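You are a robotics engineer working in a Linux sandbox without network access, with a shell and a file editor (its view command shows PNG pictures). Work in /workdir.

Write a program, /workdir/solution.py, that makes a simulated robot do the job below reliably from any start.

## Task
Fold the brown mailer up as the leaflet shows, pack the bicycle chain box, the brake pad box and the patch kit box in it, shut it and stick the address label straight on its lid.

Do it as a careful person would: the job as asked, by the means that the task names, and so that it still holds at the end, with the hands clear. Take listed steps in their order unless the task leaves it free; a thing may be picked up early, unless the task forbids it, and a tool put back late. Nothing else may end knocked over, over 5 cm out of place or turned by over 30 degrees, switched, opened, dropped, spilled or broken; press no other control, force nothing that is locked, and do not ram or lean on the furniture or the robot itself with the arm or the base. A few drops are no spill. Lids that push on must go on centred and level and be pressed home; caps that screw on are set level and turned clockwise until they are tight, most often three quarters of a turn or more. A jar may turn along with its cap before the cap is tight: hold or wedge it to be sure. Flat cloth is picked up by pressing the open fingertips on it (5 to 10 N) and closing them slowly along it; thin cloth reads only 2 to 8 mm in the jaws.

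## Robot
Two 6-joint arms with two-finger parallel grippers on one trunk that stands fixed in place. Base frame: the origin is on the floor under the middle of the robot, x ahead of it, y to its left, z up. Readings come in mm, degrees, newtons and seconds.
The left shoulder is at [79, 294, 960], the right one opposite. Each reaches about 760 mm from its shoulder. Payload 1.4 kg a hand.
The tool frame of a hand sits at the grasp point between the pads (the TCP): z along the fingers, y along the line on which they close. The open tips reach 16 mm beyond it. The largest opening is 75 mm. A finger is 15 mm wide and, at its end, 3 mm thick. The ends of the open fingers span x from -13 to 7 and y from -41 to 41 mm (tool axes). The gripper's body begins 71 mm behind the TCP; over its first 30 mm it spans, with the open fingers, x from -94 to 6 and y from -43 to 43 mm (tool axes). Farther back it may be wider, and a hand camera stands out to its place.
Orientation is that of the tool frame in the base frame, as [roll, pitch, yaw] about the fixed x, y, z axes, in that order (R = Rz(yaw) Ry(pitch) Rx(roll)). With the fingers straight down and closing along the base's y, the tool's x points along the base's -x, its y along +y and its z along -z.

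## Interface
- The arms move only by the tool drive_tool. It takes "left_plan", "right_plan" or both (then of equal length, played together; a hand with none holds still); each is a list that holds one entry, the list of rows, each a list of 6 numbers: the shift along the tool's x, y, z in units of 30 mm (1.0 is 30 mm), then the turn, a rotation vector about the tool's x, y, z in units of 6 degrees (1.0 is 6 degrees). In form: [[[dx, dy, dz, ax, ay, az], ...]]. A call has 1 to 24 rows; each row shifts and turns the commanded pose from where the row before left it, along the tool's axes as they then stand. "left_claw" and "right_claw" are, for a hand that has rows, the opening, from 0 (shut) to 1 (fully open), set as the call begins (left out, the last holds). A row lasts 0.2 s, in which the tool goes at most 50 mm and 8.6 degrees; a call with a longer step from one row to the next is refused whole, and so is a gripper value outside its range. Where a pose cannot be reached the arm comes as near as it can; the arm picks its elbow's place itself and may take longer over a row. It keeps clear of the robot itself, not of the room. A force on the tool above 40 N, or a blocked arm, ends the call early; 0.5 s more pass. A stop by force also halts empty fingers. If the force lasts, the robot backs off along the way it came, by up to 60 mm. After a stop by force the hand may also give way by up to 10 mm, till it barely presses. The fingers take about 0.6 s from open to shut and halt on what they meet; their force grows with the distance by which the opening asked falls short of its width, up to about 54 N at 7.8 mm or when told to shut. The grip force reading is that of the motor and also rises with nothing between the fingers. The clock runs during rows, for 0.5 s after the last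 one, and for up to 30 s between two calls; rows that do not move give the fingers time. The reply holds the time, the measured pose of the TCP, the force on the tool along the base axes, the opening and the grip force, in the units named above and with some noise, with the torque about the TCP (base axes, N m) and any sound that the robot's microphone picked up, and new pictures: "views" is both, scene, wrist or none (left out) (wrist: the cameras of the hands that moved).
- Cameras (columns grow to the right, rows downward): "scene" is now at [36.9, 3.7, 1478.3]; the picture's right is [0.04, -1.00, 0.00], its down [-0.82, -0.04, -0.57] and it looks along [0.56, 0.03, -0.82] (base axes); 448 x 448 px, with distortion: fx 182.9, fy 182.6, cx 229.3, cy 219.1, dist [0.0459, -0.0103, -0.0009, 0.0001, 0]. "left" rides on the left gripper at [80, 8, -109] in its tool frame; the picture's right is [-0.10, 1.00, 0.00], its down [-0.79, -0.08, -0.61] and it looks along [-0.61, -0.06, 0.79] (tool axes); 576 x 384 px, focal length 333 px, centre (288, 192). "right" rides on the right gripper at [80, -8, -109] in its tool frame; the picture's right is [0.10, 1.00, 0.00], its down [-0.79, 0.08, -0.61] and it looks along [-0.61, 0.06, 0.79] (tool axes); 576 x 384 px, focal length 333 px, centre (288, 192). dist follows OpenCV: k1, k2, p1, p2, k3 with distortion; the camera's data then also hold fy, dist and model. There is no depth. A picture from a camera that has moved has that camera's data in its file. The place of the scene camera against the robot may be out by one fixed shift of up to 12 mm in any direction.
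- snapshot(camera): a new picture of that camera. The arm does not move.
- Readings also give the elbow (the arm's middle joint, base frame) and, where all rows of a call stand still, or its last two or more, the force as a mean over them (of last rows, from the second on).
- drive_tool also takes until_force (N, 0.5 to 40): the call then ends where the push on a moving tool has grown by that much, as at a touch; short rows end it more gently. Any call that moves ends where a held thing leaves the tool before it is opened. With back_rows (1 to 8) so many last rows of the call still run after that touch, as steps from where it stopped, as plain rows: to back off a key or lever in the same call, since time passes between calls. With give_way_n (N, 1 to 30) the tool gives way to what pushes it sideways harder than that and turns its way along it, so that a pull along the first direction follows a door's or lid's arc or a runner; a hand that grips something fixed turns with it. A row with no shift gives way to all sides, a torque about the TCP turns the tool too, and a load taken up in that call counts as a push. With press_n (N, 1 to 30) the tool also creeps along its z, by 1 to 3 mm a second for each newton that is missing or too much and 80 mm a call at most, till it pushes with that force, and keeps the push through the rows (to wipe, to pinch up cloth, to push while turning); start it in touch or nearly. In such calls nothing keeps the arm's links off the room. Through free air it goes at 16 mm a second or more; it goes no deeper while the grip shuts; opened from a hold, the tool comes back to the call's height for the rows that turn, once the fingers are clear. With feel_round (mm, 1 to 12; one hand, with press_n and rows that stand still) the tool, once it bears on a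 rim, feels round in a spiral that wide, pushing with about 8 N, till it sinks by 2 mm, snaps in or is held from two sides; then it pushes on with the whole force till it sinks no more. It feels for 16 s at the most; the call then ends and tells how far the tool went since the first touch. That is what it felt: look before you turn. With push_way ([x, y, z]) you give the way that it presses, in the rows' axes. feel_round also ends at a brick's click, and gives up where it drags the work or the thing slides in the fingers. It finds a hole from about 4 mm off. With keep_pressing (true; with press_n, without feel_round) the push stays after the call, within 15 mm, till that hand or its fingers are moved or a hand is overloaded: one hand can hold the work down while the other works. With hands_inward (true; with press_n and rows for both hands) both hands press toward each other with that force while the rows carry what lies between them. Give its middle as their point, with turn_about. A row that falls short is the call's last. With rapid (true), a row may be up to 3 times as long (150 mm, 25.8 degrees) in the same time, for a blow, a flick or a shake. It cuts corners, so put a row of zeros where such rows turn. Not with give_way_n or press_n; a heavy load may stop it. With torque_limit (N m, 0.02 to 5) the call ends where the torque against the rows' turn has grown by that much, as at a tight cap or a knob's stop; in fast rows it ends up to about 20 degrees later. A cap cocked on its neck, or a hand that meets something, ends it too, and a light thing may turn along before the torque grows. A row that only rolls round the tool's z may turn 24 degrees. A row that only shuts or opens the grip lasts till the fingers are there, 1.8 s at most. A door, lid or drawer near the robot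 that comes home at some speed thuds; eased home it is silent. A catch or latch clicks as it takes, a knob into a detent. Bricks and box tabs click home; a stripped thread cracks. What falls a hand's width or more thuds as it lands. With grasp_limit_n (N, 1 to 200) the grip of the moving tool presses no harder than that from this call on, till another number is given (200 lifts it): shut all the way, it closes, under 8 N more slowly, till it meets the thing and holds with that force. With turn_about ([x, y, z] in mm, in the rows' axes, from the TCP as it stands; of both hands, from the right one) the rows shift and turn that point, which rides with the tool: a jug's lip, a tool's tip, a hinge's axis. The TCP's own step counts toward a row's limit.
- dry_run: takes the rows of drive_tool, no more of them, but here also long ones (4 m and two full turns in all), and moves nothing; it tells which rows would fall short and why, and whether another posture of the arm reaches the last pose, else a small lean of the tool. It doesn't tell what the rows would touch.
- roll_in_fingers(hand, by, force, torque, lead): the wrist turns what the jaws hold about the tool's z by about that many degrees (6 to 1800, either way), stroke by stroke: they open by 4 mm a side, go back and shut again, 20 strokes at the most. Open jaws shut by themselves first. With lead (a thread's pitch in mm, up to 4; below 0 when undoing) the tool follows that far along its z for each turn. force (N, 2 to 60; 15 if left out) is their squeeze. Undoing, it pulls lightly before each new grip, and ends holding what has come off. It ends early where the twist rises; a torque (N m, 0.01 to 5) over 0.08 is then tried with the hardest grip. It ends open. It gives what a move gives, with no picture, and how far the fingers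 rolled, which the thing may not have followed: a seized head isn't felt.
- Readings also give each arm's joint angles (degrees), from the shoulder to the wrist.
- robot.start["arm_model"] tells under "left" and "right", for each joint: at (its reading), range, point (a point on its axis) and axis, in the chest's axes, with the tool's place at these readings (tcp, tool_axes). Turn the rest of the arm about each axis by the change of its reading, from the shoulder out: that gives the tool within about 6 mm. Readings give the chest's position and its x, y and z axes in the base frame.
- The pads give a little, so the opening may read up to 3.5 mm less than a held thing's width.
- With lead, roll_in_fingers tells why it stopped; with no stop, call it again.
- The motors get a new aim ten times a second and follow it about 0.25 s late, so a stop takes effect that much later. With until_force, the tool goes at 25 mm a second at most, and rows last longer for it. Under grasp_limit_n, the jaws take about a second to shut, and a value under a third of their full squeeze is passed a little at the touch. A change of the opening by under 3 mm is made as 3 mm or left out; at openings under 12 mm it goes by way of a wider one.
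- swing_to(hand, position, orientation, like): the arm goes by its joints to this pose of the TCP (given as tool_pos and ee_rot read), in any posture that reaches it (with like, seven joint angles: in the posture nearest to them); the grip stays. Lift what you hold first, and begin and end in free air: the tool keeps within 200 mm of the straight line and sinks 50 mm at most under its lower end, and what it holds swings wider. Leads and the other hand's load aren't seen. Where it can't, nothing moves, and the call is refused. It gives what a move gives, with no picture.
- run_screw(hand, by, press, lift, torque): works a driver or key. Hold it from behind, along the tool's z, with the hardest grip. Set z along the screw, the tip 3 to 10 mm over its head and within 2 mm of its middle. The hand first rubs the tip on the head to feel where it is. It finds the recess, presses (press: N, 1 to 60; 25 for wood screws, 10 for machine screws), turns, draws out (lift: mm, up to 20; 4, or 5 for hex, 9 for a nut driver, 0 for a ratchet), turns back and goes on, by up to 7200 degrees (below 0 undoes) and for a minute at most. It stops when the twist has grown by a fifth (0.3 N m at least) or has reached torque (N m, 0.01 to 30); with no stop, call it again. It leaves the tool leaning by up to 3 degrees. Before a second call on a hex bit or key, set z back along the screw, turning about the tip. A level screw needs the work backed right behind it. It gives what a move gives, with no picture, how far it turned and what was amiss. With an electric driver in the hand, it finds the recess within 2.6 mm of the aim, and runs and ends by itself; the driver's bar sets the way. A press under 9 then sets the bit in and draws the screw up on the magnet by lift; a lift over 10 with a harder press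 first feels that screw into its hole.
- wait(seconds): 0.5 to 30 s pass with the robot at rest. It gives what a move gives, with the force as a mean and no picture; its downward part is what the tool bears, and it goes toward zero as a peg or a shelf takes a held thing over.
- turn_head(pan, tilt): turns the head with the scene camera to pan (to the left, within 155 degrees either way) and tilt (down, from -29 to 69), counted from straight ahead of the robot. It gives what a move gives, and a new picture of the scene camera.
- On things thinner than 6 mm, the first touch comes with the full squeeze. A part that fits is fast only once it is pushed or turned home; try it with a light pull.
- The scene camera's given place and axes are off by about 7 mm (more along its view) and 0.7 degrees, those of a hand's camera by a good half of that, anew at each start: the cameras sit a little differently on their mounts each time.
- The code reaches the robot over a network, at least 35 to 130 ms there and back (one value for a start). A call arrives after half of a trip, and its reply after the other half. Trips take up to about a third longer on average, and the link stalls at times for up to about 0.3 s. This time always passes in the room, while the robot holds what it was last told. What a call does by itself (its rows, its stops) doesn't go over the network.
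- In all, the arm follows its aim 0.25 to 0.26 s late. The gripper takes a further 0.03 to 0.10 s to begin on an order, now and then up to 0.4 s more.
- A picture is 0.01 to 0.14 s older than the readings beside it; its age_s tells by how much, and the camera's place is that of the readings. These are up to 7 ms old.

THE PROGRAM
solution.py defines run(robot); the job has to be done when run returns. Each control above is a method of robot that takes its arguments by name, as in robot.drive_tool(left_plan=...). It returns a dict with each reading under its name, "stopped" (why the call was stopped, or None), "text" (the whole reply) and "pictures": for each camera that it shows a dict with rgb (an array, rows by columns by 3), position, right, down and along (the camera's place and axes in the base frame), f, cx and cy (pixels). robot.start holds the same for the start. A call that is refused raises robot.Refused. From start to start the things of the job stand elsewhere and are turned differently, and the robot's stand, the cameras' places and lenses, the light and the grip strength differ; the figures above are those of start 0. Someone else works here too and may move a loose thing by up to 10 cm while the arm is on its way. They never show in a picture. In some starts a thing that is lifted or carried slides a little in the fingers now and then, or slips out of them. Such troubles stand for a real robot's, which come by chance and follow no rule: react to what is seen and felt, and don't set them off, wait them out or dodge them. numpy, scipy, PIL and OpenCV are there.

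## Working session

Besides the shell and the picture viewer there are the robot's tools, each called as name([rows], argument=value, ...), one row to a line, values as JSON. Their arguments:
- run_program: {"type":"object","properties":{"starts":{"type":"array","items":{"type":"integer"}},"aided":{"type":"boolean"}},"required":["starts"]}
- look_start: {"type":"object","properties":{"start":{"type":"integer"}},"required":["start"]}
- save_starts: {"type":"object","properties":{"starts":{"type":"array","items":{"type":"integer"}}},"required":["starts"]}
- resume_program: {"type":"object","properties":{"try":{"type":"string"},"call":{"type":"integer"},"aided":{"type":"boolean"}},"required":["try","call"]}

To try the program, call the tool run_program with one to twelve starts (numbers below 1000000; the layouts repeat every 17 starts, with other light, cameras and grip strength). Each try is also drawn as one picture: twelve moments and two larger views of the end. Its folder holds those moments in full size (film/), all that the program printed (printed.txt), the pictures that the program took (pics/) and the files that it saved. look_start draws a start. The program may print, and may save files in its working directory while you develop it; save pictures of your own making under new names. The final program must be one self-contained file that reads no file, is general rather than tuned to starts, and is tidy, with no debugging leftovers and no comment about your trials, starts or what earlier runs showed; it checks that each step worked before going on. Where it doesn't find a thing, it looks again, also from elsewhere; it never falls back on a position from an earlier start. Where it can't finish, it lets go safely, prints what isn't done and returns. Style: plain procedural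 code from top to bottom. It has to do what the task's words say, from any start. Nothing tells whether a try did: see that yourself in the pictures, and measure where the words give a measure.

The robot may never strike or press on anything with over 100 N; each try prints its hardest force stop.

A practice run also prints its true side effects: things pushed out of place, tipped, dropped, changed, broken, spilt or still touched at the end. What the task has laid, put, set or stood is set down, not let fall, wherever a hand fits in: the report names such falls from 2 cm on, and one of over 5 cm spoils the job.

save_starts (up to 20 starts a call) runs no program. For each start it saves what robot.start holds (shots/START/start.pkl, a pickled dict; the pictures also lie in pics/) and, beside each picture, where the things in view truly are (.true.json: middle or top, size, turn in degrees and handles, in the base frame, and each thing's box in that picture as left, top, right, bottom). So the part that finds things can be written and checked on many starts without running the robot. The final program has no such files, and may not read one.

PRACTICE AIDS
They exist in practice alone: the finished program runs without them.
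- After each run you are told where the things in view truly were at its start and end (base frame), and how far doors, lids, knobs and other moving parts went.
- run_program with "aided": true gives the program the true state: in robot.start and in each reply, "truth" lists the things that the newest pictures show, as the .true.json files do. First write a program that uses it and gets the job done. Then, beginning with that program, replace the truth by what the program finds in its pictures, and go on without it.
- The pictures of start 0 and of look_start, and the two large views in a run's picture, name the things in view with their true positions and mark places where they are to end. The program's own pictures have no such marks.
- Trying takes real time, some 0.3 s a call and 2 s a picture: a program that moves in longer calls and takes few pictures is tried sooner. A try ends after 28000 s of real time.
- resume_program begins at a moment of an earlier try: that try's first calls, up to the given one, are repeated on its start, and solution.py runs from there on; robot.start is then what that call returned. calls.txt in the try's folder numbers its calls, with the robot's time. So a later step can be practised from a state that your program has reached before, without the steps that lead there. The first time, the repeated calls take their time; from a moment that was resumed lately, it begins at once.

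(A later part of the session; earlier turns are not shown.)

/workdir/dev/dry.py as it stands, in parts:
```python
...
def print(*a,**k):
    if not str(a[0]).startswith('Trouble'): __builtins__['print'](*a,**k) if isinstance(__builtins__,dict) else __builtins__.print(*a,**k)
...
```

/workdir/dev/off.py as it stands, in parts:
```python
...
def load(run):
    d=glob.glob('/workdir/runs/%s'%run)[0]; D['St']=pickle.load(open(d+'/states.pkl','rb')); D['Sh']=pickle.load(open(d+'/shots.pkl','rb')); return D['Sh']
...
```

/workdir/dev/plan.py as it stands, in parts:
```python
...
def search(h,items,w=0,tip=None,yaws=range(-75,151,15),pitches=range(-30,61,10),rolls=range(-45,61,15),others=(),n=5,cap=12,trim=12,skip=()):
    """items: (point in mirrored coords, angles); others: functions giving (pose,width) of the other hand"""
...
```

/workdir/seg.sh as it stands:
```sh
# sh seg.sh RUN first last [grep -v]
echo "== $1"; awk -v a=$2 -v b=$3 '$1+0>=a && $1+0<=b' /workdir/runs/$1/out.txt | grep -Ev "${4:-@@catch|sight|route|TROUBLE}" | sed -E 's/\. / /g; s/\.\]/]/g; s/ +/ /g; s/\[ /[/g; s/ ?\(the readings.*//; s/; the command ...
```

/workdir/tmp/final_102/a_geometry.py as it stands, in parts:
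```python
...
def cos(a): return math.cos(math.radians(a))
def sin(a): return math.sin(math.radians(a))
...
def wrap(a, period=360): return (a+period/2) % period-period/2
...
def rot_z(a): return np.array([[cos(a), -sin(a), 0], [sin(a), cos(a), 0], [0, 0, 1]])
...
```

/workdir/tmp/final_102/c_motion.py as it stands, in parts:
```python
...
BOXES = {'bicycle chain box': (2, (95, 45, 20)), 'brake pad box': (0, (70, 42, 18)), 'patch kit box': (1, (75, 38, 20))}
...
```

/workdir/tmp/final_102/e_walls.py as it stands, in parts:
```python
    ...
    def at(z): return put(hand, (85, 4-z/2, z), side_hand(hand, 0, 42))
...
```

View /workdir/tmp/a.png

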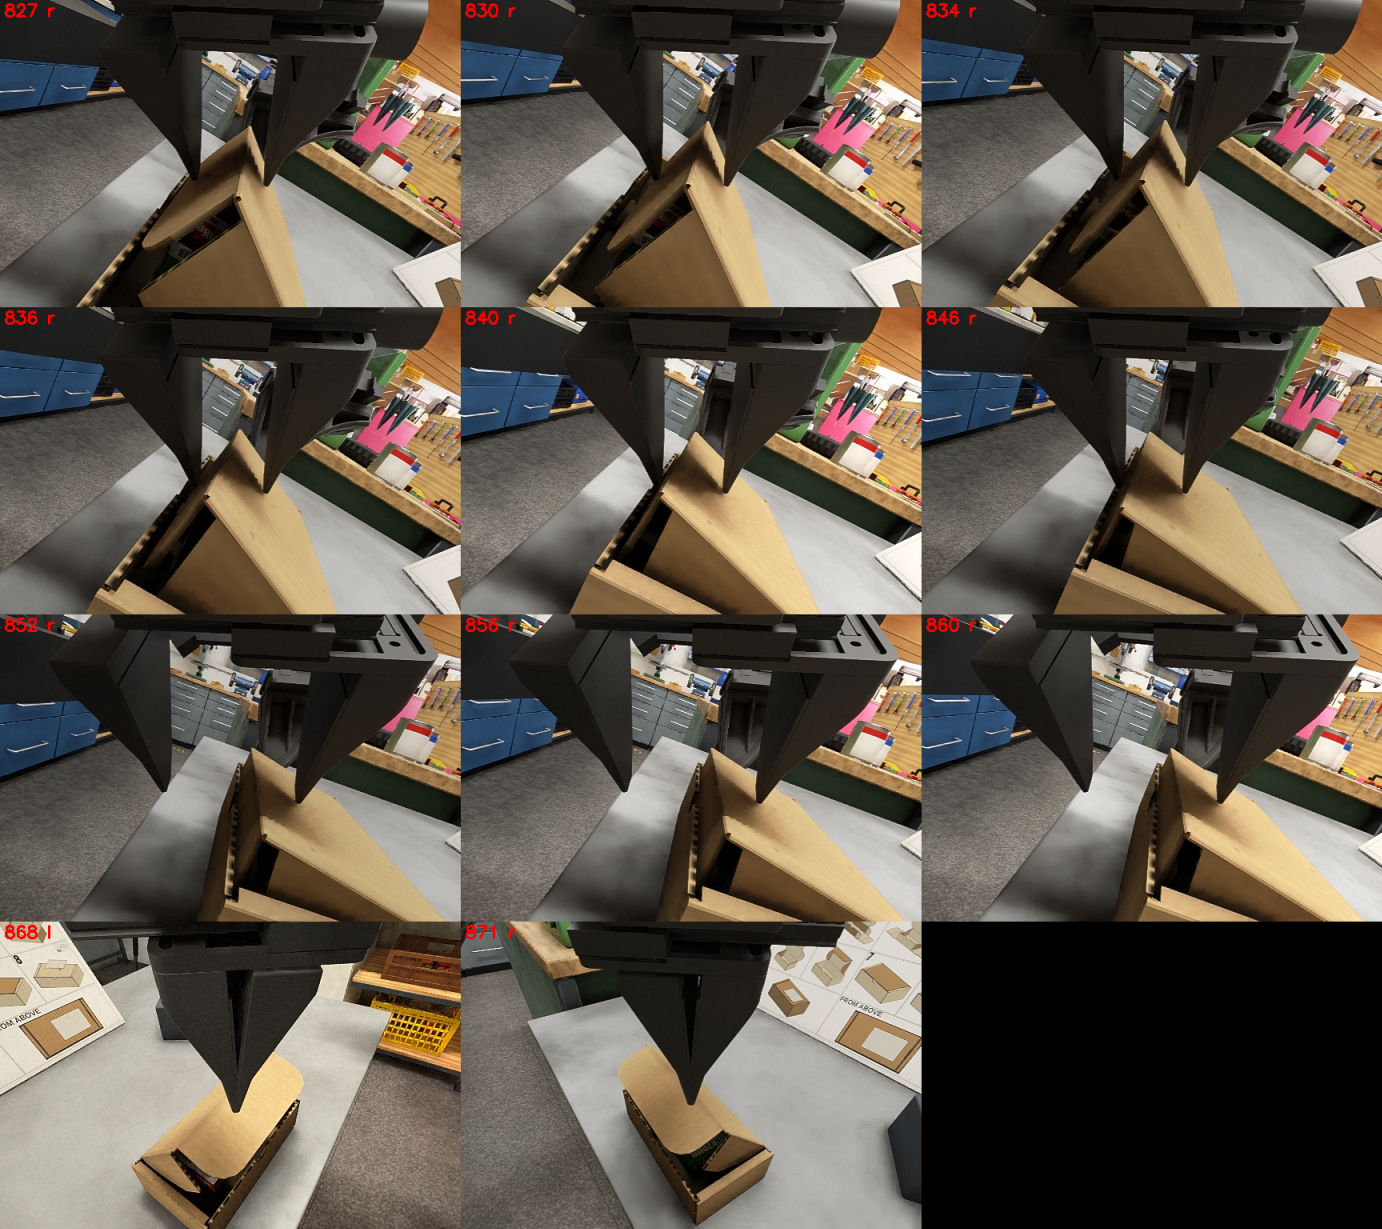

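```bash
cd /workdir && cat dev/off.py; cat final/g_boxes.py
```

```text
import glob,sys
for f in sorted(glob.glob('/workdir/final/[a-z]_*.py'))+['/workdir/dev/hooks.py']: exec(compile(open(f).read(),f,'exec'))
D['out']=sys.stdout; S['casts']={k:[] for k in PARTS}
def load(run):
    d=glob.glob('/workdir/runs/%s'%run)[0]; D['St']=pickle.load(open(d+'/states.pkl','rb')); D['Sh']=pickle.load(open(d+'/shots.pkl','rb')); return D['Sh']
def state(call): S.update(pickle.loads(D['St'][call]))
def shot(s,keep=False):
    st=pickle.loads(D['St'][s['call']-1])
    if not keep: S.update(st)
    old=S['read']; S['read']=st['read']; r=dict(s['pic'],rgb=cv2.imdecode(s['pic']['rgb'],1),camera=s['camera'],arms={h:(read_pose(h),width_of(h)) for h in HANDS}); S['read']=old; return r
def draw(view,place=None,ang=None,mask=True):
    im=view['rgb'][...,::-1].copy()
    if mask: im[view['free']==0]=im[view['free']==0]//4*3+np.uint8([50,0,0])
    if place is not None:
        _,_,px,n,ends=visible_edges(view,panel_poses(place,ang))
        for p,e in zip(px,ends): cv2.circle(im,tuple(np.rint(p*16).astype(int)),14,(0,255,0) if e else (0,0,255),-1,cv2.LINE_AA,4)
    return im[::-1,::-1] if 'dist' not in view else cv2.resize(im[110:302,80:368],None,fx=2,fy=2)
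def sheet(ims,cols=3,scale=.7):
    ims=list(ims); ims+=[0*ims[0]]*(-len(ims)%cols); cv2.imwrite('/workdir/tmp/a.png',cv2.resize(np.vstack([np.hstack(ims[i:i+cols]) for i in range(0,len(ims),cols)]),None,fx=scale,fy=scale,interpolation=cv2.INTER_AREA))
#: The three boxes. Each has a place in the mailer, the hand's lean there, and the leans along the box with which it may be taken for that
STOWAGE = {'bicycle chain box': ((0, 12, 18), (90, 12, 15), (12, 6, 18)), 'brake pad box': ((-27, 4, 32), (0, 0, 40), (40, 44)), 'patch kit box': ((27, 4, 32), (0, 0, 40), (40, 44))}
ANY_LEAN = (0, 10, 20, 30, 40)
def footprint(name, place): return block(place, BOXES[name][1])[1]+rectangle(BOXES[name][1], 5)[0]@rot_z(place[2]).T
def grasp_for(hand, name, place, leans, blocks):
    """The roomiest pose with the jaws across a box, and its lean; None if there is none."""
    width = BOXES[name][1][1]+24; best = (3, None)
    for lean in leans:
        for yaw in (place[2], place[2]+180):
            pose = with_tip(np.array([place[0], place[1], TABLE+9]), rot_z(yaw)@rot_y(-lean)@DOWN); room = min(reach(hand, pose), reach(hand, moved(pose, 50*Z)), 10)
            if room > best[0]: room = min(room, distance_to(blocks, *beads(hand, moved(pose, 6*Z), width))-3)-lean/100
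            if room > best[0]: best = (room, (pose, lean))
    return best[1]
def holds(hand, name): return abs(width_of(hand)-BOXES[name][1][1]+1.5) < 4
def pick(hand, name, pose):
    length, width, height = BOXES[name][1]
    travel(hand, moved(pose, 45*Z), width+24); view = view_of(shoot(hand)); seen, share = fit_block(view, S['things'][name], BOXES[name][1], TABLE, box_contrast(view, BOXES[name][0]), True); LOG('look at', name, seen, share)
    require(share > .62, 'the '+name+' is not where it was seen')
    pose = moved(pose, (seen-S['things'][name])*[1, 1, 0]); keep_thing(name, seen); go(hand, moved(pose, 25*Z)); settle(hand, moved(pose, 25*Z))
    go(hand, moved(pose, sag(hand)), step=10, rest=1); grip(hand, 0, 6, grasp_limit_n=14); LOG('picked', name, width_of(hand), pose_of(hand)[0]-pose[0])
    require(holds(hand, name), 'the '+name+' is not between the fingers')
    outline = footprint(name, S['things'].pop(name)); S['load'][hand] = (np.vstack([outline-Z*height/2, outline+Z*height/2])-pose[0])@pose[1]; S['carried'][hand] = name
    go(hand, moved(pose, 35*Z), step=12)
def open_hand(hand, claw):
    relax(hand); grip(hand, claw, 3); S['load'][hand] = np.zeros((0, 3)); S['carried'].pop(hand, None)
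def set_down(hand, name, place, pose):
    travel(hand, moved(pose, 35*Z)); require(holds(hand, name), 'the '+name+' slipped out')
    go(hand, moved(pose, 18*Z)); settle(hand, moved(pose, 18*Z)); go(hand, moved(pose, sag(hand)*[1, 1, .5]-2*Z), step=8, rest=1)
    open_hand(hand, BOXES[name][1][1]+24); keep_thing(name, place); go(hand, moved(pose, 50*Z))
def put_away(hand):
    """Sets the box in the hand down on a free part of the table."""
    name = S['carried'][hand]; lean = math.degrees(math.acos(-pose_of(hand)[1][2, 2])); S['things'][name] = np.array([420, 300*SIDE[hand], 0.])
    goal = free_place(hand, name, lean, [spot(hand, 0*Z)]); S['things'].pop(name)
    if goal: set_down(hand, name, *goal)
def pull(hand, name):
    """Draws a box that is too far to grasp toward the shoulder with a fingertip on its top."""
    place = S['things'][name]; toward = unit([80-place[0], 300*SIDE[hand]-place[1], 0]); top = np.array([*place[:2], TABLE+BOXES[name][1][2]])
    options = [with_tip(top, rot_z(atan(-toward[1], -toward[0]))@rot_y(-lean)@DOWN, TIP_EDGE) for lean in (28, 36, 44, 52)]; pose = max(options, key=lambda pose: min(6, reach(hand, moved(pose, 30*Z))))
    room = dispenser_blocks()+box_blocks(name)+mailer_blocks(); ways = [length*rot_z(aside)@toward for length in (90, 60, 35) for aside in (0, 25, -25, 50, -50)]
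    shift = max(ways, key=lambda shift: min(12, distance_to(room, footprint(name, place+shift)-Z*8))); end = moved(pose, shift)
    travel(hand, moved(pose, 30*Z), 0); go(hand, moved(pose, 12*Z)); settle(hand, moved(pose, 12*Z))
    go(hand, pose, pushing(hand, pose, -6*Z), *[pushing(hand, moved(pose, shift*share), 3.5*unit(shift)-6*Z) for share in (.1, 1)], pushing(hand, end, -6*Z), end, moved(end, 50*Z), step=8)
    keep_thing(name, place+shift)
def free_place(hand, name, lean, keep_out):
    """A free place to set a box down with this lean: if possible one from which it can be taken for packing."""
    front, right, left = S['table']; blocks = surroundings(name); now = S['things'][name]
    places = [np.array([x, y*SIDE[hand], yaw]) for x in np.arange(front+50, 680, 20) for y in np.arange(100, 520, 20) for yaw in (0, 30, -30, 60, -60, 90) if right+55 < y*SIDE[hand] < left-55]
    places.sort(key=lambda place: norm((place-now)[:2])+.5*abs(place[2]))
    def free(place):
        outline = footprint(name, place)
        return outline[:, 0].min() > front+8 and distance_to([block(place, BOXES[name][1])], keep_out) > 20 and distance_to(blocks[1:], outline-8*Z) > 22
    for leans in (STOWAGE[name][2], (lean,)):
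        for place in filter(free, places):
            grasp = grasp_for(hand, name, place, (lean,), blocks)
            if grasp and grasp_for(hand, name, place, leans, fixed_blocks()+box_blocks(name)+S['open mailer']): return place, grasp[0]
    return None
def shift_box(hand, name, keep_out):
    """Moves a box to a better place, or at least nearer."""
    for leans in (ANY_LEAN[:2], ANY_LEAN[2:3], ANY_LEAN[3:]):
        grasp = grasp_for(hand, name, S['things'][name], leans, surroundings(name)); goal = grasp and free_place(hand, name, grasp[1], keep_out)
        if goal:
            LOG('shift', name, S['things'][name], grasp[1], goal[0]); pick(hand, name, grasp[0]); set_down(hand, name, *goal)
            return
    LOG('pull', name, S['things'][name]); pull(hand, name)
def work_area():
    """Points on the parts of the table that the mailer and the fingertips pass over from now on."""
    stages = S['stages']; flat = blank(); lying = EDGE_POINT[abs(EDGE_POINT[:, 1]) < 110]
    places = [S['place'], stages['flat'], stages['stood'], stages['over'], stages['work']] if flat else [S['place'], stages['work']]
    fingers = grid(np.arange(-300, 301, 20.), np.arange(-90, 51, 20.), 0).reshape(-1, 3); patches = [(stages['work'], fingers)]+[(stages['flat'], grid([-210, -185, -160, -140], [85, 110, 130], 0).reshape(-1, 3))]*flat
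    for a, b in zip(places, places[1:]):
        change = np.array([*(b-a)[:2], wrap(b[2]-a[2])])
        patches += [(a+change*share, (EDGE_POINT if b is stages['flat'] else lying)[::3]) for share in np.linspace(0, 1, 2+int(abs(change[2])/10+norm(change[:2])/40))]
    return np.vstack([[*place[:2], TABLE+9]+points@rot_z(place[2]).T for place, points in patches])
def in_the_way(): return [name for name in BOXES if name in S['things'] and distance_to([block(S['things'][name], BOXES[name][1])], work_area()) < 2]
def clear_away(name):
    hand = nearer_hand(S['things'][name]); look_at(hand, name)
    if name in in_the_way(): shift_box(hand, name, work_area())
    park(hand)
def overhang(hand, name):
    """Looks into the mailer. Returns how far a box juts over its walls or into the wings' way, as a shift in the room; None if it is not there."""
    channel, size = BOXES[name]; top = CARD+size[2]+20*(STOWAGE[name][0][2] > 25); points = grid(np.arange(-130, 131, 2.), np.arange(-90, 91, 2.), top)
    travel(hand, viewpoint(hand, spot('right', STOWAGE[name][0]), 10, 0, 0, 300), 0); shot = shoot(hand); read_mailer([view_of(shot)], {}); view = view_of(shot)
    coloured = sample(tint(view, channel)*view['open'], project(view, spot('right', 0*Z)+points@axes_for('right').T)) > .6
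    points = points[cv2.erode(coloured.astype(np.uint8), np.ones((2, 2))) > 0]
    if (abs(points[:, :2]) < [80, 48]).all(1).sum() < 40: return None
    low, high = np.percentile(points, (1, 99), axis=0); LOG('extent', name, len(points), low[:2], high[:2]); inside = np.array([66, 51, 99])
    return way('right', (high-inside).clip(0)+(low+inside).clip(None, 0))
def stow(hand, name):
    """Lowers a box into the mailer. Where it comes to lean on a wall, it is taken again and moved off that wall."""
    point, lean, _ = STOWAGE[name]; back = 10 if point[2] < 25 else 6; width = BOXES[name][1][1]
    def above(forward, z): return put(hand, (-SIDE[hand]*point[0], point[1]+forward, z), leaning(hand, *lean))
    def leave(): LOG('@down', hand); open_hand(hand, width+7); go(hand, backed(aim_of(hand), 25), above(-back-10, 100), step=12)
    for attempts_left in (1, 0):
        travel(hand, above(-45, 105)); go(hand, above(-back, 82)); settle(hand, above(-back, 82)); offset = sag(hand)
        require(holds(hand, name), 'the '+name+' slipped out')
        if sighted(hand):
            go(hand, moved(above(-back/2, (point[2]+82)/2), offset*[1, 1, .5]), moved(above(0, point[2]), offset*[1, 1, .3]), step=8, rest=1)
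            if got(hand)[2] < point[2]+13: break
        LOG('@kept', hand); go(hand, moved(above(-back, 82), offset), above(-45, 115), step=12); require(attempts_left, 'the '+name+' did not go down into the mailer')
        park(hand); look(hands=(OTHER[hand],))
    leave()
    for _ in range(3):
        jut = overhang(hand, name)
        if jut is None or norm(jut) < 1: return jut is not None
        travel(hand, above(-back-10, 100), width+12); go(hand, above(-back, 82)); settle(hand, above(-back, 82)); pose = above(0, point[2]+9)
        go(hand, pose, step=8, rest=1); grip(hand, 0, 6, grasp_limit_n=10); go(hand, moved(pose, -jut-9*unit(jut)), step=5, rest=2); leave()
    return True
def pack(name):
    bring_to(S['stages']['work'], 25, 7)
    if name not in S['things']:
        if overhang('left', name) is not None: return S['packed'].append(name)
        find_things([name])
    hand = nearer_hand(S['things'][name]); place = look_at(hand, name); grasp = grasp_for(hand, name, place, STOWAGE[name][2], surroundings(name))
    if grasp is None:
        shift_box(hand, name, [spot(hand, 0*Z)]); park(hand)
        return
    pick(hand, name, grasp[0])
    if stow(hand, name): S['packed'].append(name)
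    park(hand); look()
```

```bash
cd /workdir && cat > tmp/bx.py <<'E'
exec(open('/workdir/dev/off.py').read())
import re
for run in sorted(glob.glob('/workdir/runs/10[12]_*')):
    name=run.split('/')[-1]; L=open(run+'/out.txt').read().split('\n'); at=[int(l.split()[0]) for l in L if 'STEP shutting' in l]
    if not at: continue
    Sh=load(name); rel={}
    for s in Sh:
        if s['call']>at[0]+30 or not s['truth']: continue
        T={t['name']:t for t in s['truth']}
        if 'brown mailer inside top' in T or 'brown mailer' in T:
            m=T.get('brown mailer')
            if m is None: continue
            for n in BOXES:
                if n in T:
                    d=(np.array(T[n]['centre'])-[*m['centre'][:2],750])@rot_z(m['yaw']); a=wrap(T[n]['yaw']-m['yaw'],180); sz=BOXES[n][1]
                    ey=abs(sz[0]/2*sin(a))+abs(sz[1]/2*cos(a)); ex=abs(sz[0]/2*cos(a))+abs(sz[1]/2*sin(a))
                    rel[n]='x%4.0f..%3.0f y%4.0f..%3.0f z%2.0f t%2.0f @%d'%(d[0]-ex,d[0]+ex,d[1]-ey,d[1]+ey,d[2],T[n].get('tilt',0),s['call']-at[0])
    first=[l for l in L if ' look ' in l and l.split()[0].isdigit() and int(l.split()[0])>at[0]+20]
    print(name[:3],name[-3:],'SAB' if any('SABOT' in l for l in L) else '   ',re.search(r'\|.* l[=~](\d+)',first[0]).group(1) if first else '',' | '.join(rel.get(n,'-') for n in BOXES))
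E
python3 tmp/bx.py; grep -n "CREASES\|PANELS" final/a_geometry.py | cut -c1-260; sed -n '/^PANELS/,/^def/p' final/a_geometry.py | cut -c1-240
```

```text
101 301     51 x -52.. 44 y -11.. 36 z13 t 0 @24 | x -47.. -5 y -33.. 37 z32 t 0 @24 | x   5.. 48 y -33.. 45 z33 t 0 @24
101 302     75 x -20.. 75 y  -2.. 44 z13 t 0 @30 | x -59..-16 y -34.. 37 z22 t33 @30 | x   7.. 51 y -34.. 44 z33 t 0 @30
101 303     92 x -49.. 47 y  -9.. 37 z13 t 0 @25 | x -48.. -5 y -28.. 43 z32 t 0 @25 | x   5.. 45 y -32.. 43 z33 t 0 @25
101 304     92 x -48.. 49 y -11.. 37 z13 t 0 @26 | x -47.. -3 y -33.. 37 z32 t 0 @26 | x   7.. 45 y -29.. 46 z33 t 0 @26
101 305     91 x -49.. 48 y -11.. 37 z13 t 0 @28 | x -50.. -7 y -30.. 40 z32 t 0 @28 | x   8.. 49 y -30.. 46 z33 t 0 @28
101 306     92 x -48.. 48 y  -9.. 37 z13 t 0 @26 | x -47.. -3 y -31.. 40 z32 t 0 @26 | x   6.. 46 y -29.. 46 z33 t 0 @26
101 308     92 x -25.. 70 y  -0.. 45 z13 t 0 @26 | x -71..-24 y -29.. 44 z24 t90 @26 | x   7.. 46 y -30.. 46 z33 t 0 @26
101 311     92 x -52.. 44 y  -6.. 38 z13 t 0 @28 | x -51.. -9 y -30.. 40 z32 t 0 @28 | x   2.. 40 y -28.. 46 z33 t 0 @28
101 313     92 x -45.. 51 y  -9.. 37 z13 t 0 @27 | x -46.. -4 y -25.. 45 z32 t 0 @27 | x   8.. 48 y -31.. 44 z33 t 0 @27
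101 315     51 x -49.. 47 y  -7.. 39 z13 t 0 @29 | x -49.. -7 y -27.. 43 z32 t 0 @29 | x   8.. 50 y -31.. 45 z33 t 0 @29
102 300     42 x -49.. 46 y -16.. 29 z13 t 0 @28 | x -49.. -5 y -35.. 37 z32 t 0 @28 | x   8.. 46 y -34.. 41 z33 t 0 @28
102 301     66 x -50.. 46 y -10.. 38 z13 t 0 @30 | x -47.. -5 y -34.. 36 z32 t 0 @30 | x   3.. 41 y -28.. 47 z33 t 0 @30
102 302 SAB 42 x -46.. 50 y  -9.. 38 z13 t 0 @28 | x -45.. -2 y -30.. 41 z32 t 0 @28 | x   6.. 44 y -32.. 43 z33 t 0 @28
102 305     36 x -49.. 47 y -17.. 31 z13 t 0 @28 | x -45.. -0 y -54.. 17 z36 t52 @28 | x  -1.. 41 y -30.. 47 z33 t 0 @28
102 307     91 x -45.. 50 y  -9.. 37 z13 t 0 @27 | x -47.. -4 y -25.. 45 z32 t 0 @27 | x  -0.. 44 y -32.. 46 z33 t 0 @27
102 309     91 x -55.. 41 y -10.. 37 z13 t 0 @29 | x -53..-11 y -29.. 41 z32 t 0 @29 | x  39.. 78 y -29.. 47 z22 t36 @29
102 310     92 x -49.. 47 y  -8.. 38 z13 t 0 @26 | x -52..-10 y -25.. 45 z32 t 0 @26 | x  -2.. 36 y -28.. 46 z33 t 0 @26
102 314 SAB 52 x -46.. 51 y -10.. 38 z13 t 0 @26 | x -47.. -5 y -29.. 41 z32 t 0 @26 | x   8.. 46 y -29.. 46 z33 t 0 @26
102 315     92 x -48.. 49 y -11.. 37 z13 t 0 @27 | x -43.. -1 y -27.. 43 z32 t 0 @27 | x   8.. 46 y -30.. 45 z33 t 0 @27
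102 316     37 x -47.. 50 y  -8.. 40 z13 t 0 @29 | x -46.. -4 y -25.. 45 z32 t 0 @29 | x   8.. 46 y -29.. 46 z33 t 0 @29
95:PANELS = panel_table()
96:NAMES = list(PANELS)
97:OUTLINES = [np.array([(x, y, 0.) for x, y in panel[3]]) for panel in PANELS.values()]
105:        parent, point, axis, _ = PANELS[name]; R, t = poses[parent]; fold = turn(axis*(angles[name]+angles['floor']*(name == 'back'))); crease = np.array([*point, 0.])
PANELS = panel_table()
NAMES = list(PANELS)
OUTLINES = [np.array([(x, y, 0.) for x, y in panel[3]]) for panel in PANELS.values()]
def panel_poses(place, angles):
```

```bash
cd /workdir && cat final/c_motion.py
```

```text
#: What the program knows, kept in S. A hand's errors are six joint offsets, a turn and a shift of its camera, and a shift of its arm
S = {}
BOXES = {'bicycle chain box': (2, (95, 45, 20)), 'brake pad box': (0, (70, 42, 18)), 'patch kit box': (1, (75, 38, 20))}
LABEL_SIZE = (85, 60, 0)
LABEL_HEIGHT = 825.5
PARK = {hand: (np.array([230, 300.*SIDE[hand], 960]), rot_z(-30*SIDE[hand])@DOWN) for hand in HANDS}
def require(condition, trouble):
    if not condition: raise RuntimeError(trouble)
def reach(hand, pose):
    """How many degrees a pose leaves to the nearest joint limit, the arm's stretch counted alike; negative if out of reach."""
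    q, slack = solve(hand, pose); q = q-S['error'][hand][:6]
    return min(*(q-JOINT_LOW), *(JOINT_HIGH-q), slack/1.5)
def read_pose(hand): return np.array(S['read'][hand+'_tool_pos'], float), Rotation.from_euler('xyz', S['read'][hand+'_ee_rot'], degrees=True).as_matrix()
def width_of(hand): return S['read'][hand+'_width']
def truly(hand, pose, error=None):
    """Where the hand truly is when it reads this pose."""
    error = S['error'][hand] if error is None else error
    return moved(forward(hand, inverse(hand, pose)+error[:6]), error[12:])
def reading_for(hand, pose):
    """The command that takes the hand to this pose, or as near as its joints allow."""
    error = S['error'][hand]; require(reach(hand, pose) > -20, 'the '+hand+' arm cannot reach there')
    return forward(hand, np.clip(inverse(hand, moved(pose, -error[12:]))-error[:6], JOINT_LOW+.5, JOINT_HIGH-.5))
def pose_of(hand): return truly(hand, read_pose(hand))
def aim_of(hand): return truly(hand, S['command'][hand])
def tip_of(hand, tip=TIP):
    p, R = pose_of(hand)
    return p+R@tip
def with_tip(point, R, tip=TIP): return point-R@tip, R
#: Moving
def note(reply): S['read'] = reply; S['clicks'] += 'click' in reply['text']
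def drive(commands, claw=None, **options):
    """Sends the hands through lists of commanded poses, one for each row."""
    count = max(len(poses) for poses in commands.values()); commands = {hand: (poses+poses[-1:]*count)[:count] for hand, poses in commands.items()}
    for first in range(0, count, 24):
        call = dict(options)
        for hand, poses in commands.items():
            poses = [S['command'][hand]]+poses[first:first+24]
            call[hand+'_plan'] = [[np.r_[R.T@(b-a)/30, turn_of(R.T@T)/6].tolist() for (a, R), (b, T) in zip(poses, poses[1:])]]
            if claw is not None and first == 0: call[hand+'_claw'] = float(np.clip(claw/75, 0, 1))
        note(S['robot'].drive_tool(**call))
        if S['read']['stopped']: return carry_on({hand: poses[first:] for hand, poses in commands.items()})
        short = {hand: float(mm) for hand, mm in re.findall(r'(left|right) hand out of reach.*?short by ([\d.]+) mm', S['read']['text'])}; S['astray'].update(short)
        S['command'].update({hand: poses[first:first+24][-1] if short.get(hand, 0) < 8 else read_pose(hand) for hand, poses in commands.items()})
        require(max(short.values(), default=0) < 8, 'an arm fell short of its pose')
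def carry_on(commands):
    """A stop takes both commands back to where the hands are. Where card has only slid from open jaws, the move is finished."""
    stopped = S['read']['stopped']; wanted = S['command']; S['command'] = {hand: read_pose(hand) for hand in HANDS}
    require('held thing' in stopped and not S['carried'], 'the arm was stopped: '+stopped)
    for hand in S['held']: go(hand, truly(hand, wanted[hand]), step=10)
    row = re.search(r'row (\d+)', stopped); row = int(row[1])-1 if row else -1
    drive({hand: rows_through(hand, [truly(hand, pose) for pose in poses[row:]], 10, 5) for hand, poses in commands.items()})
def rows_through(hand, poses, step, twist):
    rows = []; last = aim_of(hand)
    for pose in poses:
        count = math.ceil(max(norm(pose[0]-last[0])/step, norm(turn_of(last[1].T@pose[1]))/twist, 1e-6))
        rows += [reading_for(hand, between(last, pose, (i+1)/count)) for i in range(count)]; last = pose
    return rows
def go(hand, *poses, step=25., twist=7., rest=0, claw=None, **options):
    """Moves in straight lines through the poses; claw is the opening in mm."""
    rows = rows_through(hand, poses, step, twist)
    drive({hand: rows+rows[-1:]*rest}, claw, **options)
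def grip(hand, claw, rows=2, **options): drive({hand: [S['command'][hand]]*rows}, claw, **options)
def pause(seconds): note(S['robot'].wait(seconds=seconds))
def settle(hand, pose):
    """Corrects the command until the soft arm rests at the pose."""
    for _ in range(3):
        p, R = pose_of(hand); aim = aim_of(hand)
        if norm(pose[0]-p) < .8: return
        require(norm(aim[0]-p) < 40, 'something is in the way of the '+hand+' arm')
        go(hand, (aim[0]+pose[0]-p, pose[1]@R.T@aim[1]))
def sag(hand): return aim_of(hand)[0]-pose_of(hand)[0]
def pushing(hand, pose, force, tip=TIP, torque=0*Z):
    """The aim that makes the tip, resting at this pose, push with this force and twist with this torque (N m)."""
    q = inverse(hand, pose); _, points, axes = chain(hand, q)
    bend = np.degrees((axes*(np.cross((pose[0]+pose[1]@tip-points)/1000, force)+torque)).sum(1)/JOINT_STIFFNESS)
    return forward(hand, q+bend+JOINT_STICTION*np.tanh(bend/.2))
def lag(hand): return inverse(hand, S['command'][hand])-inverse(hand, read_pose(hand))
def track(hand, *poses, limit=16., **options):
    """Follows the poses one by one, leading each by the lag that the load causes, up to about limit newtons."""
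    most = np.array([4, 6, 5, 16, 14, 8])
    for pose in poses:
        share = min(1, limit/(norm(S['read'][hand+'_wrist_force'])+1e-9))
        go(hand, forward(hand, inverse(hand, pose)+np.clip(lag(hand)*share, -most, most)), **options)
def arrive(hand, pose, within=1.2, tries=5, **options):
    """Pushes on until the tip has reached the pose."""
    for _ in range(tries):
        if norm(tip_of(hand)-pose[0]-pose[1]@TIP) < within: return
        track(hand, pose, rest=1, **options)
def ease(hand, *poses, **options):
    """Goes through the poses while the lead fades."""
    lead = lag(hand)
    go(hand, *[forward(hand, inverse(hand, pose)+lead*(1-(i+1)/len(poses))) for i, pose in enumerate(poses)], **options)
def relax(hand):
    """Takes the command back to where the hand is, so that it does not jump when it lets go."""
    go(hand, pose_of(hand), step=10, rest=1)
def withdraw(hand, distance): go(hand, backed(aim_of(hand), distance))
#: Keeping clear of things. A block is a rotation, a middle and half its size
def block(place, size, base=TABLE, offset=0.):
    R = rot_z(place[2])
    return R, np.array([place[0], place[1], base+size[2]/2])+offset*R[:, 1], np.array(size)/2
BODY = [block((0, 0, 0), (160, 160, 1500), 0), block((0, 0, 0), (334, 872, 856), 0), block((60, 290, 0), (128, 76, 986), 0), block((60, -290, 0), (128, 76, 986), 0)]
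def mailer_blocks():
    return [(R, R@(outline.max(0)+outline.min(0))/2+t, np.ptp(outline, axis=0)/2+Z*CARD/2) for R, t, outline in zip(*panel_poses(S['place'], S['angles']), OUTLINES)]
def room_blocks():
    """The table, what stands behind and beside it, and the robot's own body."""
    front, right, left = S['table']
    return [block((front+350, (left+right)/2, 0), (700, 950, 100), TABLE-100), block((front+580, (left+right)/2, 0), (200, 950, 400)), block((600, left+170, 0), (1200, 300, 130)), block((600, left+250, 0), (1200, 300, 450)), *BODY]
def dispenser_blocks():
    if 'label' not in S['things']: return []
    return [block(S['things']['label'], (124, 122, 77), offset=53), block(S['things']['label'], (85, 60, 4), LABEL_HEIGHT-2)]
def fixed_blocks(): return room_blocks()+dispenser_blocks()
def box_blocks(but=None): return [block(place, BOXES[name][1]) for name, place in S['things'].items() if name in BOXES and name != but]
def surroundings(but=None): return fixed_blocks()+box_blocks(but)+(mailer_blocks() if S['place'] is not None else [])
def beads(hand, pose, width):
    """The arm from above its elbow, and what it carries, as points and their radii."""
    *parts, (upper_arm, radius) = arm_parts(hand, pose, width); parts += [(upper_arm[:4], radius), (pose[0]+S['load'][hand]@pose[1].T, 0)]
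    return np.vstack([points for points, radius in parts]), np.concatenate([[radius]*len(points) for points, radius in parts])
def other_arm(hand): return beads(OTHER[hand], pose_of(OTHER[hand]), width_of(OTHER[hand]))
def distance_to(blocks, points, radii=0):
    R, middle, half = map(np.array, zip(*blocks)); beyond = abs((points-middle[:, None])@R)-half[:, None]
    return (np.linalg.norm(beyond.clip(0), axis=2)+beyond.max(2).clip(None, 0)-radii).min()
def gap_between(a, b):
    """The room between two sets of beads, with a margin round the arms' links."""
    (points, radii), (others, other_radii) = a, b
    return (cdist(points, others)-(radii+13*(radii > 30))[:, None]-(other_radii+13*(other_radii > 30))).min()
def joint_path(hand, a, b, step, twist):
    """The poses after a on the way to b, with all joints turning evenly."""
    coarse = [forward(hand, a+(b-a)*share) for share in np.linspace(0, 1, 7)]
    count = math.ceil(6*max(max(norm(q[0]-p[0])/step, norm(turn_of(p[1].T@q[1]))/twist, 1e-3) for p, q in zip(coarse, coarse[1:])))
    return [forward(hand, a+(b-a)*(i+1)/count) for i in range(count)]
def route(hand, goal, width):
    """Joint angles to pass on the way to the goal, chosen to keep clear of everything known."""
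    blocks = surroundings(); other = other_arm(hand)
    def cost(a, b):
        arms = [beads(hand, pose, width) for pose in joint_path(hand, a, b, 22, 9)]
        room = np.array([min(distance_to(blocks, *arm), gap_between(arm, other)+4) for arm in arms])
        return (1+np.exp((14-room.clip(-25))/4)).sum(), room.min()
    start = aim_of(hand); ends = [inverse(hand, start), inverse(hand, goal)]
    if cost(*ends)[1] > 18: return ends
    out = np.array([-50, 60*SIDE[hand], 50]); middle = between(start, goal, .5)
    near = [via for pose in (start, goal) for via in (backed(pose, 60), moved(pose, 70*Z), moved(pose, out))]+[moved(middle, 110*Z), moved(middle, 2*out), PARK[hand]]
    far = [moved(pose, out*scale) for pose in (start, goal) for scale in ((0, 0, 3), (0, 2, 1), (2.5, 3, 1.5))]
    for vias in (near, near+far):
        nodes = ends+[inverse(hand, via) for via in vias if reach(hand, via) > 2]; costs = np.zeros((len(nodes), len(nodes)))
        for i, j in zip(*np.triu_indices(len(nodes), 1)): costs[i, j] = cost(nodes[i], nodes[j])[0]+2
        before = shortest_path(costs, directed=False, indices=1, return_predecessors=True)[1]; path = [0]
        while path[-1] != 1: path.append(before[path[-1]])
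        least = min(cost(nodes[i], nodes[j])[1] for i, j in zip(path, path[1:]))
        if least > 4: break
    LOG('route', hand, path, least)
    return [nodes[i] for i in path]
def travel(hand, goal, claw=None):
    """Moves through free air to the goal. The opening is set on the way or, where there is no room for that, at the goal."""
    early = claw is not None and distance_to(surroundings(), *beads(hand, aim_of(hand), claw)) > 25
    nodes = route(hand, goal, claw if early else width_of(hand)); rows = []
    for a, b in zip(nodes, nodes[1:]):
        rows += [reading_for(hand, pose) for pose in joint_path(hand, a, b, 36, 7.5)]; rows.append(rows[-1])
    if early: drive({hand: rows}, claw, grasp_limit_n=200)
    else: drive({hand: rows})
    if claw is not None and abs(claw-width_of(hand)) > 1.5: grip(hand, claw, 3, grasp_limit_n=200)
def park(*hands):
    """Moves the hands out of the way, and makes sure that the robot holds the command that the program thinks it has."""
    for hand in hands:
        if norm(aim_of(hand)[0]-PARK[hand][0]) > 8: travel(hand, PARK[hand])
        if hand in S['astray'] or norm(sag(hand)) > 14 or norm(turn_of(pose_of(hand)[1].T@aim_of(hand)[1])) > 4:
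            p, R = S['command'][hand]; LOG('resync', hand, sag(hand)); S['astray'].discard(hand)
            note(S['robot'].swing_to(hand=hand, position=p.tolist(), orientation=Rotation.from_matrix(R).as_euler('xyz', degrees=True).tolist(), like=S['read'][hand+'_joint angles']))
#: Poses in the mailer's frame, mirrored for the hand
def axes_for(hand, place=None): return rot_z((S['place'] if place is None else place)[2])*[-SIDE[hand], 1, 1]
def way(hand, v): return axes_for(hand)@np.asarray(v, float)
def spot(hand, point): return np.array([*S['place'][:2], TABLE])+way(hand, point)
def put(hand, point, R, tip=TIP): return with_tip(spot(hand, point), R, tip)
def got(hand, tip=TIP): return (tip_of(hand, tip)-spot(hand, 0*Z))@axes_for(hand)
def facing(hand, fingers, camera):
    """The orientation with the fingers along one direction and the camera on the side of another."""
    z = unit(way(hand, fingers)); y = unit(cross(z, way(hand, camera)))
    return np.array([cross(y, z), y, z]).T
def leaning(hand, yaw, out=0., near=0.):
    """Fingers down, the camera to the front (yaw 0) or outward (yaw 90); then the hand leans outward and to the front."""
    lean = turn([near, out, 0])
    return facing(hand, lean@-Z, lean@[sin(yaw), -cos(yaw), 0])
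def finger(hand, R, width, side):
    """The tip, in the tool's frame, of the finger that lies on this side."""
    return TIP+Y*np.sign(R[:, 1]@way(hand, side))*(width/2+1.7)
def nose(hand, R, ahead):
    """The part of the shut fingertips that is foremost in this direction."""
    return TIP+[7, 3, 0]*np.tanh(3*way(hand, ahead)@R)
```

```bash
cd /workdir && for s in 102_start307 102_start309 102_start310 102_start315 101_start301 101_start315 101_start303 101_start311; do a=$(grep -m1 'STEP shutting' runs/$s/out.txt | cut -d' ' -f1); W=90 sh seg.sh $s $((a+1)) $((a+82)) | awk 'NR<=2||NR>8' | sed 's/@shut r//; s/ t0//; s/w 1 (right hand): the held thing left the tool/HELD/' | tr '\n' ';'; echo; done
```

```text
== 102_start307;907 @on top l [92 -13 52] [1 0 -15] w0 B[-1 1 0];938  [8 -29 117] [1 1 -2] w42 l=43 tf=79 B[-3 1 0];942  [8 -27 103] [-1 3 -2] w40 l=48 tf=98 B[-3 1 0];946  [7 -23 96] [-0 2 -4] w37 l=50 tf=114 B[-3 1 0];950  [7 -20 90] [2 1 -3] w34 l=52 tf=124 B[-3 1 0];953  [7 -24 83] [1 0 -4] w34 l=59 tf=122 B[-3 1 0];955  [6 -27 79] [-1 2 -4] w34 l=64 tf=118 B[-3 1 0];957  [7 -30 74] [0 1 -3] w35 l=69 tf=113 B[-3 1 0];958 !! HELD;963  [12 -34 67] [-1 1 -3] w31 l=80 tf=98 B[3 2 -2];971  [9 -55 65] [1 -0 0] w71 B[3 2 -2];975  [7 -55 64] [-1 0 -1] w71 B[3 2 -2];979  [6 -58 57] [0 0 -2] w71 l=85 tf=94 B[3 2 -2];
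== 102_start309;894 @on top l [90 -15 53] [0 1 -16] w0 lwt=94 liw=85 B[-1 1 0];927  [7 -32 114] [1 2 -3] w42 l=43 tf=81 B[-7 -2 -3];931  [9 -26 107] [-0 2 -3] w40 l=44 tf=104 B[-7 -2 -3];935  [8 -28 92] [-1 4 -3] w37 l=54 tf=113 B[-7 -2 -3];937  [9 -23 90] [0 3 -4] w37 tf=122 B[-7 -2 -3];941  [8 -23 85] [-2 2 -5] w35 tf=126 B[-7 -2 -3];945  [6 -29 80] [-1 1 -4] w36 l=60 tf=122 B[-7 -2 -3];946 !! HELD;949  [6 -32 74] [-0 0 -4] w34 l=68 tf=117 B[-4 -1 -4];950 !! HELD;955  [5 -32 72] [4 -1 -1] w32 l=72 rlw=95 tf=110 B[-1 -1 -6];962  [8 -56 65] [-1 -3 -2] w71 l=77 rlw=88 tf=100 B[-1 -1 -6];966  [6 -59 64] [-3 -2 -4] w72 B[-1 -1 -6];
== 102_start310;881 @on top l [90 -15 53] [-0 0 -16] w0 B[0 1 0];913  [10 -31 114] [-1 2 -3] w42 l=46 tf=72 B[0 0 0];917  [5 -27 107] [-0 3 -3] w40 tf=93 B[0 0 0];921  [7 -25 96] [-0 3 -4] w37 l=52 tf=105 B[0 0 0];923  [7 -24 89] [1 2 -3] w34 l=57 tf=115 B[0 0 0];926  [7 -25 83] [-2 5 -4] w34 l=61 B[0 0 0];930  [7 -28 79] [1 2 -4] w34 l=66 tf=109 B[0 0 0];932  [7 -31 74] [1 2 -3] w34 l=71 tf=104 B[0 0 0];933 !! HELD;938  [15 -33 66] [-0 1 -3] w33 l=80 tf=98 B[1 -2 0];944  [8 -55 65] [0 -2 1] w71 B[1 -2 0];948  [8 -57 63] [-1 -0 0] w71 B[1 -2 0];952  [7 -59 56] [-1 -0 -2] w71 l=85 tf=94 B[1 -2 0];
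== 102_start315;834 @on top l [90 -14 54] [0 -0 -18] w0 lwt=94 liw=85 B[-1 0 0];865  [8 -32 116] [0 2 -2] w43 l=44 tf=72 B[-2 0 -2];868  [8 -30 103] [-0 3 -2] w40 l=49 tf=91 B[-2 0 -2];871  [8 -26 95] [3 1 -2] w37 l=53 tf=107 B[-2 0 -2];873  [8 -25 91] [-0 3 -4] w35 l=55 tf=112 B[-2 0 -2];876  [8 -26 83] [-1 4 -6] w35 l=61 B[-2 0 -2];880  [8 -28 78] [-1 3 -5] w35 l=66 tf=109 B[-2 0 -2];882  [8 -31 74] [0 3 -3] w35 l=71 tf=104 B[-2 0 -2];883 !! HELD;887  [6 -32 72] [1 1 -4] w32 l=75 tf=101 B[0 0 -2];895  [7 -60 65] [1 -0 -0] w71 l=79 tf=98 B[0 0 -2];899  [7 -59 62] [1 -0 -2] w71 B[0 0 -2];903  [7 -61 56] [-1 -0 -2] w71 l=84 tf=95 B[0 0 -2];
== 101_start301;853 @on top l [89 -14 54] [-0 1 -17] w0 B[-1 0 0];883  [7 -32 115] [2 3 -3] w42 l=44 tf=79 B[-5 -1 -3];885  [8 -27 106] [1 2 -3] w40 l=46 tf=103 B[-5 -1 -3];888  [8 -26 94] [0 3 -3] w37 l=52 tf=116 B[-5 -1 -3];891  [8 -24 87] [-0 2 -3] w35 l=56 tf=123 B[-4 -1 -3];895  [8 -25 84] [-2 4 -4] w35 l=58 B[-4 -1 -3];899  [7 -28 78] [-0 2 -4] w35 l=64 tf=121 B[-4 -1 -3];906  [10 -54 70] [-1 1 -2] w71 l=72 tf=72 B[-4 -1 -3];910  [7 -58 65] [-0 -1 -1] w71 l=77 B[-4 -1 -3];914  [7 -59 57] [-2 -1 -4] w71 l=83 tf=63 B[-4 -1 -3];926 look 0.92 at [392 83 -96] err [4.1 -1.1 0.3] lwt-6 liw+6 rwt-4 riw+4 | fw=90 bw~89 l=5;926 STEP shutting the lid ;
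== 101_start315;788 @on top l [90 -13 54] [0 1 -18] w0 lwt=94 liw=85 B[-1 1 0];820  [8 -32 116] [-1 3 -2] w43 l=43 tf=78 B[-6 -1 -3];822  [8 -31 105] [1 2 -3] w40 l=46 tf=96 B[-6 -1 -3];825  [8 -28 94] [0 4 -2] w37 l=52 tf=111 B[-6 -1 -3];827  [8 -28 88] [0 3 -2] w37 l=56 tf=114 B[-6 -1 -3];829  [8 -27 83] [-0 2 -4] w35 l=60 tf=120 B[-6 -1 -3];833  [8 -28 81] [-1 2 -5] w35 B[-6 -1 -3];840  [11 -52 72] [0 -2 -1] w71 l=69 tf=69 B[-6 -1 -3];844  [7 -62 64] [0 -2 -3] w71 l=78 B[-6 -1 -3];848  [7 -62 57] [-0 -0 -4] w71 l=83 tf=61 B[-6 -1 -3];860 look 0.85 at [401 96 -95] err [3.2 -0.8 -0.5] tf-22 lwt-6 liw+6 | fw=90 bw~89 l=51 tf=;860 STEP bending the tuck flap ;
== 101_start303;847 @on top l [90 -15 54] [1 -0 -17] w0 liw=85 lwt=94 B[-1 1 0];875  [8 -32 115] [1 2 -2] w42 l=44 tf=76 B[-4 0 -2];879  [8 -30 103] [0 3 -3] w40 l=49 tf=94 B[-3 0 -2];883  [8 -26 95] [-1 2 -3] w37 l=53 tf=110 B[-3 0 -2];885  [8 -27 88] [1 2 -4] w37 l=57 B[-3 0 -2];888  [8 -25 84] [-0 2 -3] w34 l=61 tf=117 B[-3 0 -2];892  [7 -28 78] [-1 3 -5] w35 l=67 tf=112 B[-3 0 -2];899  [9 -56 72] [-1 -2 -3] w71 l=71 tf=103 B[-4 0 -2];901  [10 -60 64] [1 -2 -3] w71 l=78 tf=99 B[-4 0 -2];903  [9 -63 53] [1 -1 -2] w71 l=88 tf=92 B[-4 0 -2];915 look 0.96 at [407 77 -93] err [6.2 -0 0.4] llw+9 lwt-6 liw+6 rlw+8 rwt-4 riw+5 | fw=89;915 STEP sticking the label on ;918 label 0.44 [-19.8 -14.1 0.1] 0.00 ;
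== 101_start311;865 @on top l [89 -14 53] [-0 0 -17] w0 B[-1 0 0];896  [8 -31 117] [1 -1 -2] w42 l=44 tf=74 B[-2 -1 0];900  [6 -29 105] [-1 4 -3] w40 l=50 tf=89 B[-2 -1 0];904  [6 -25 97] [-1 4 -3] w37 l=53 tf=107 B[-1 -1 0];906  [6 -26 89] [0 3 -3] w35 l=59 tf=110 B[-1 -1 0];910  [6 -27 84] [0 4 -3] w35 l=62 B[-1 -1 0];914  [6 -28 80] [2 3 -5] w36 l=65 tf=108 B[-1 -1 0];921  [4 -57 75] [0 -0 -3] w71 l=70 tf=103 B[-1 -1 0];923  [8 -60 64] [0 -2 -2] w71 l=79 tf=99 B[-1 -1 0];925  [8 -62 55] [-1 -1 -4] w71 l=86 tf=93 B[-1 -1 0];937 look 0.95 at [406 97 -89] err [-4.9 3.8 0.7] llw+11 lwt-6 liw+6 rlw+33 rwt-4 riw+5 | f;937 STEP sticking the label on ;
```

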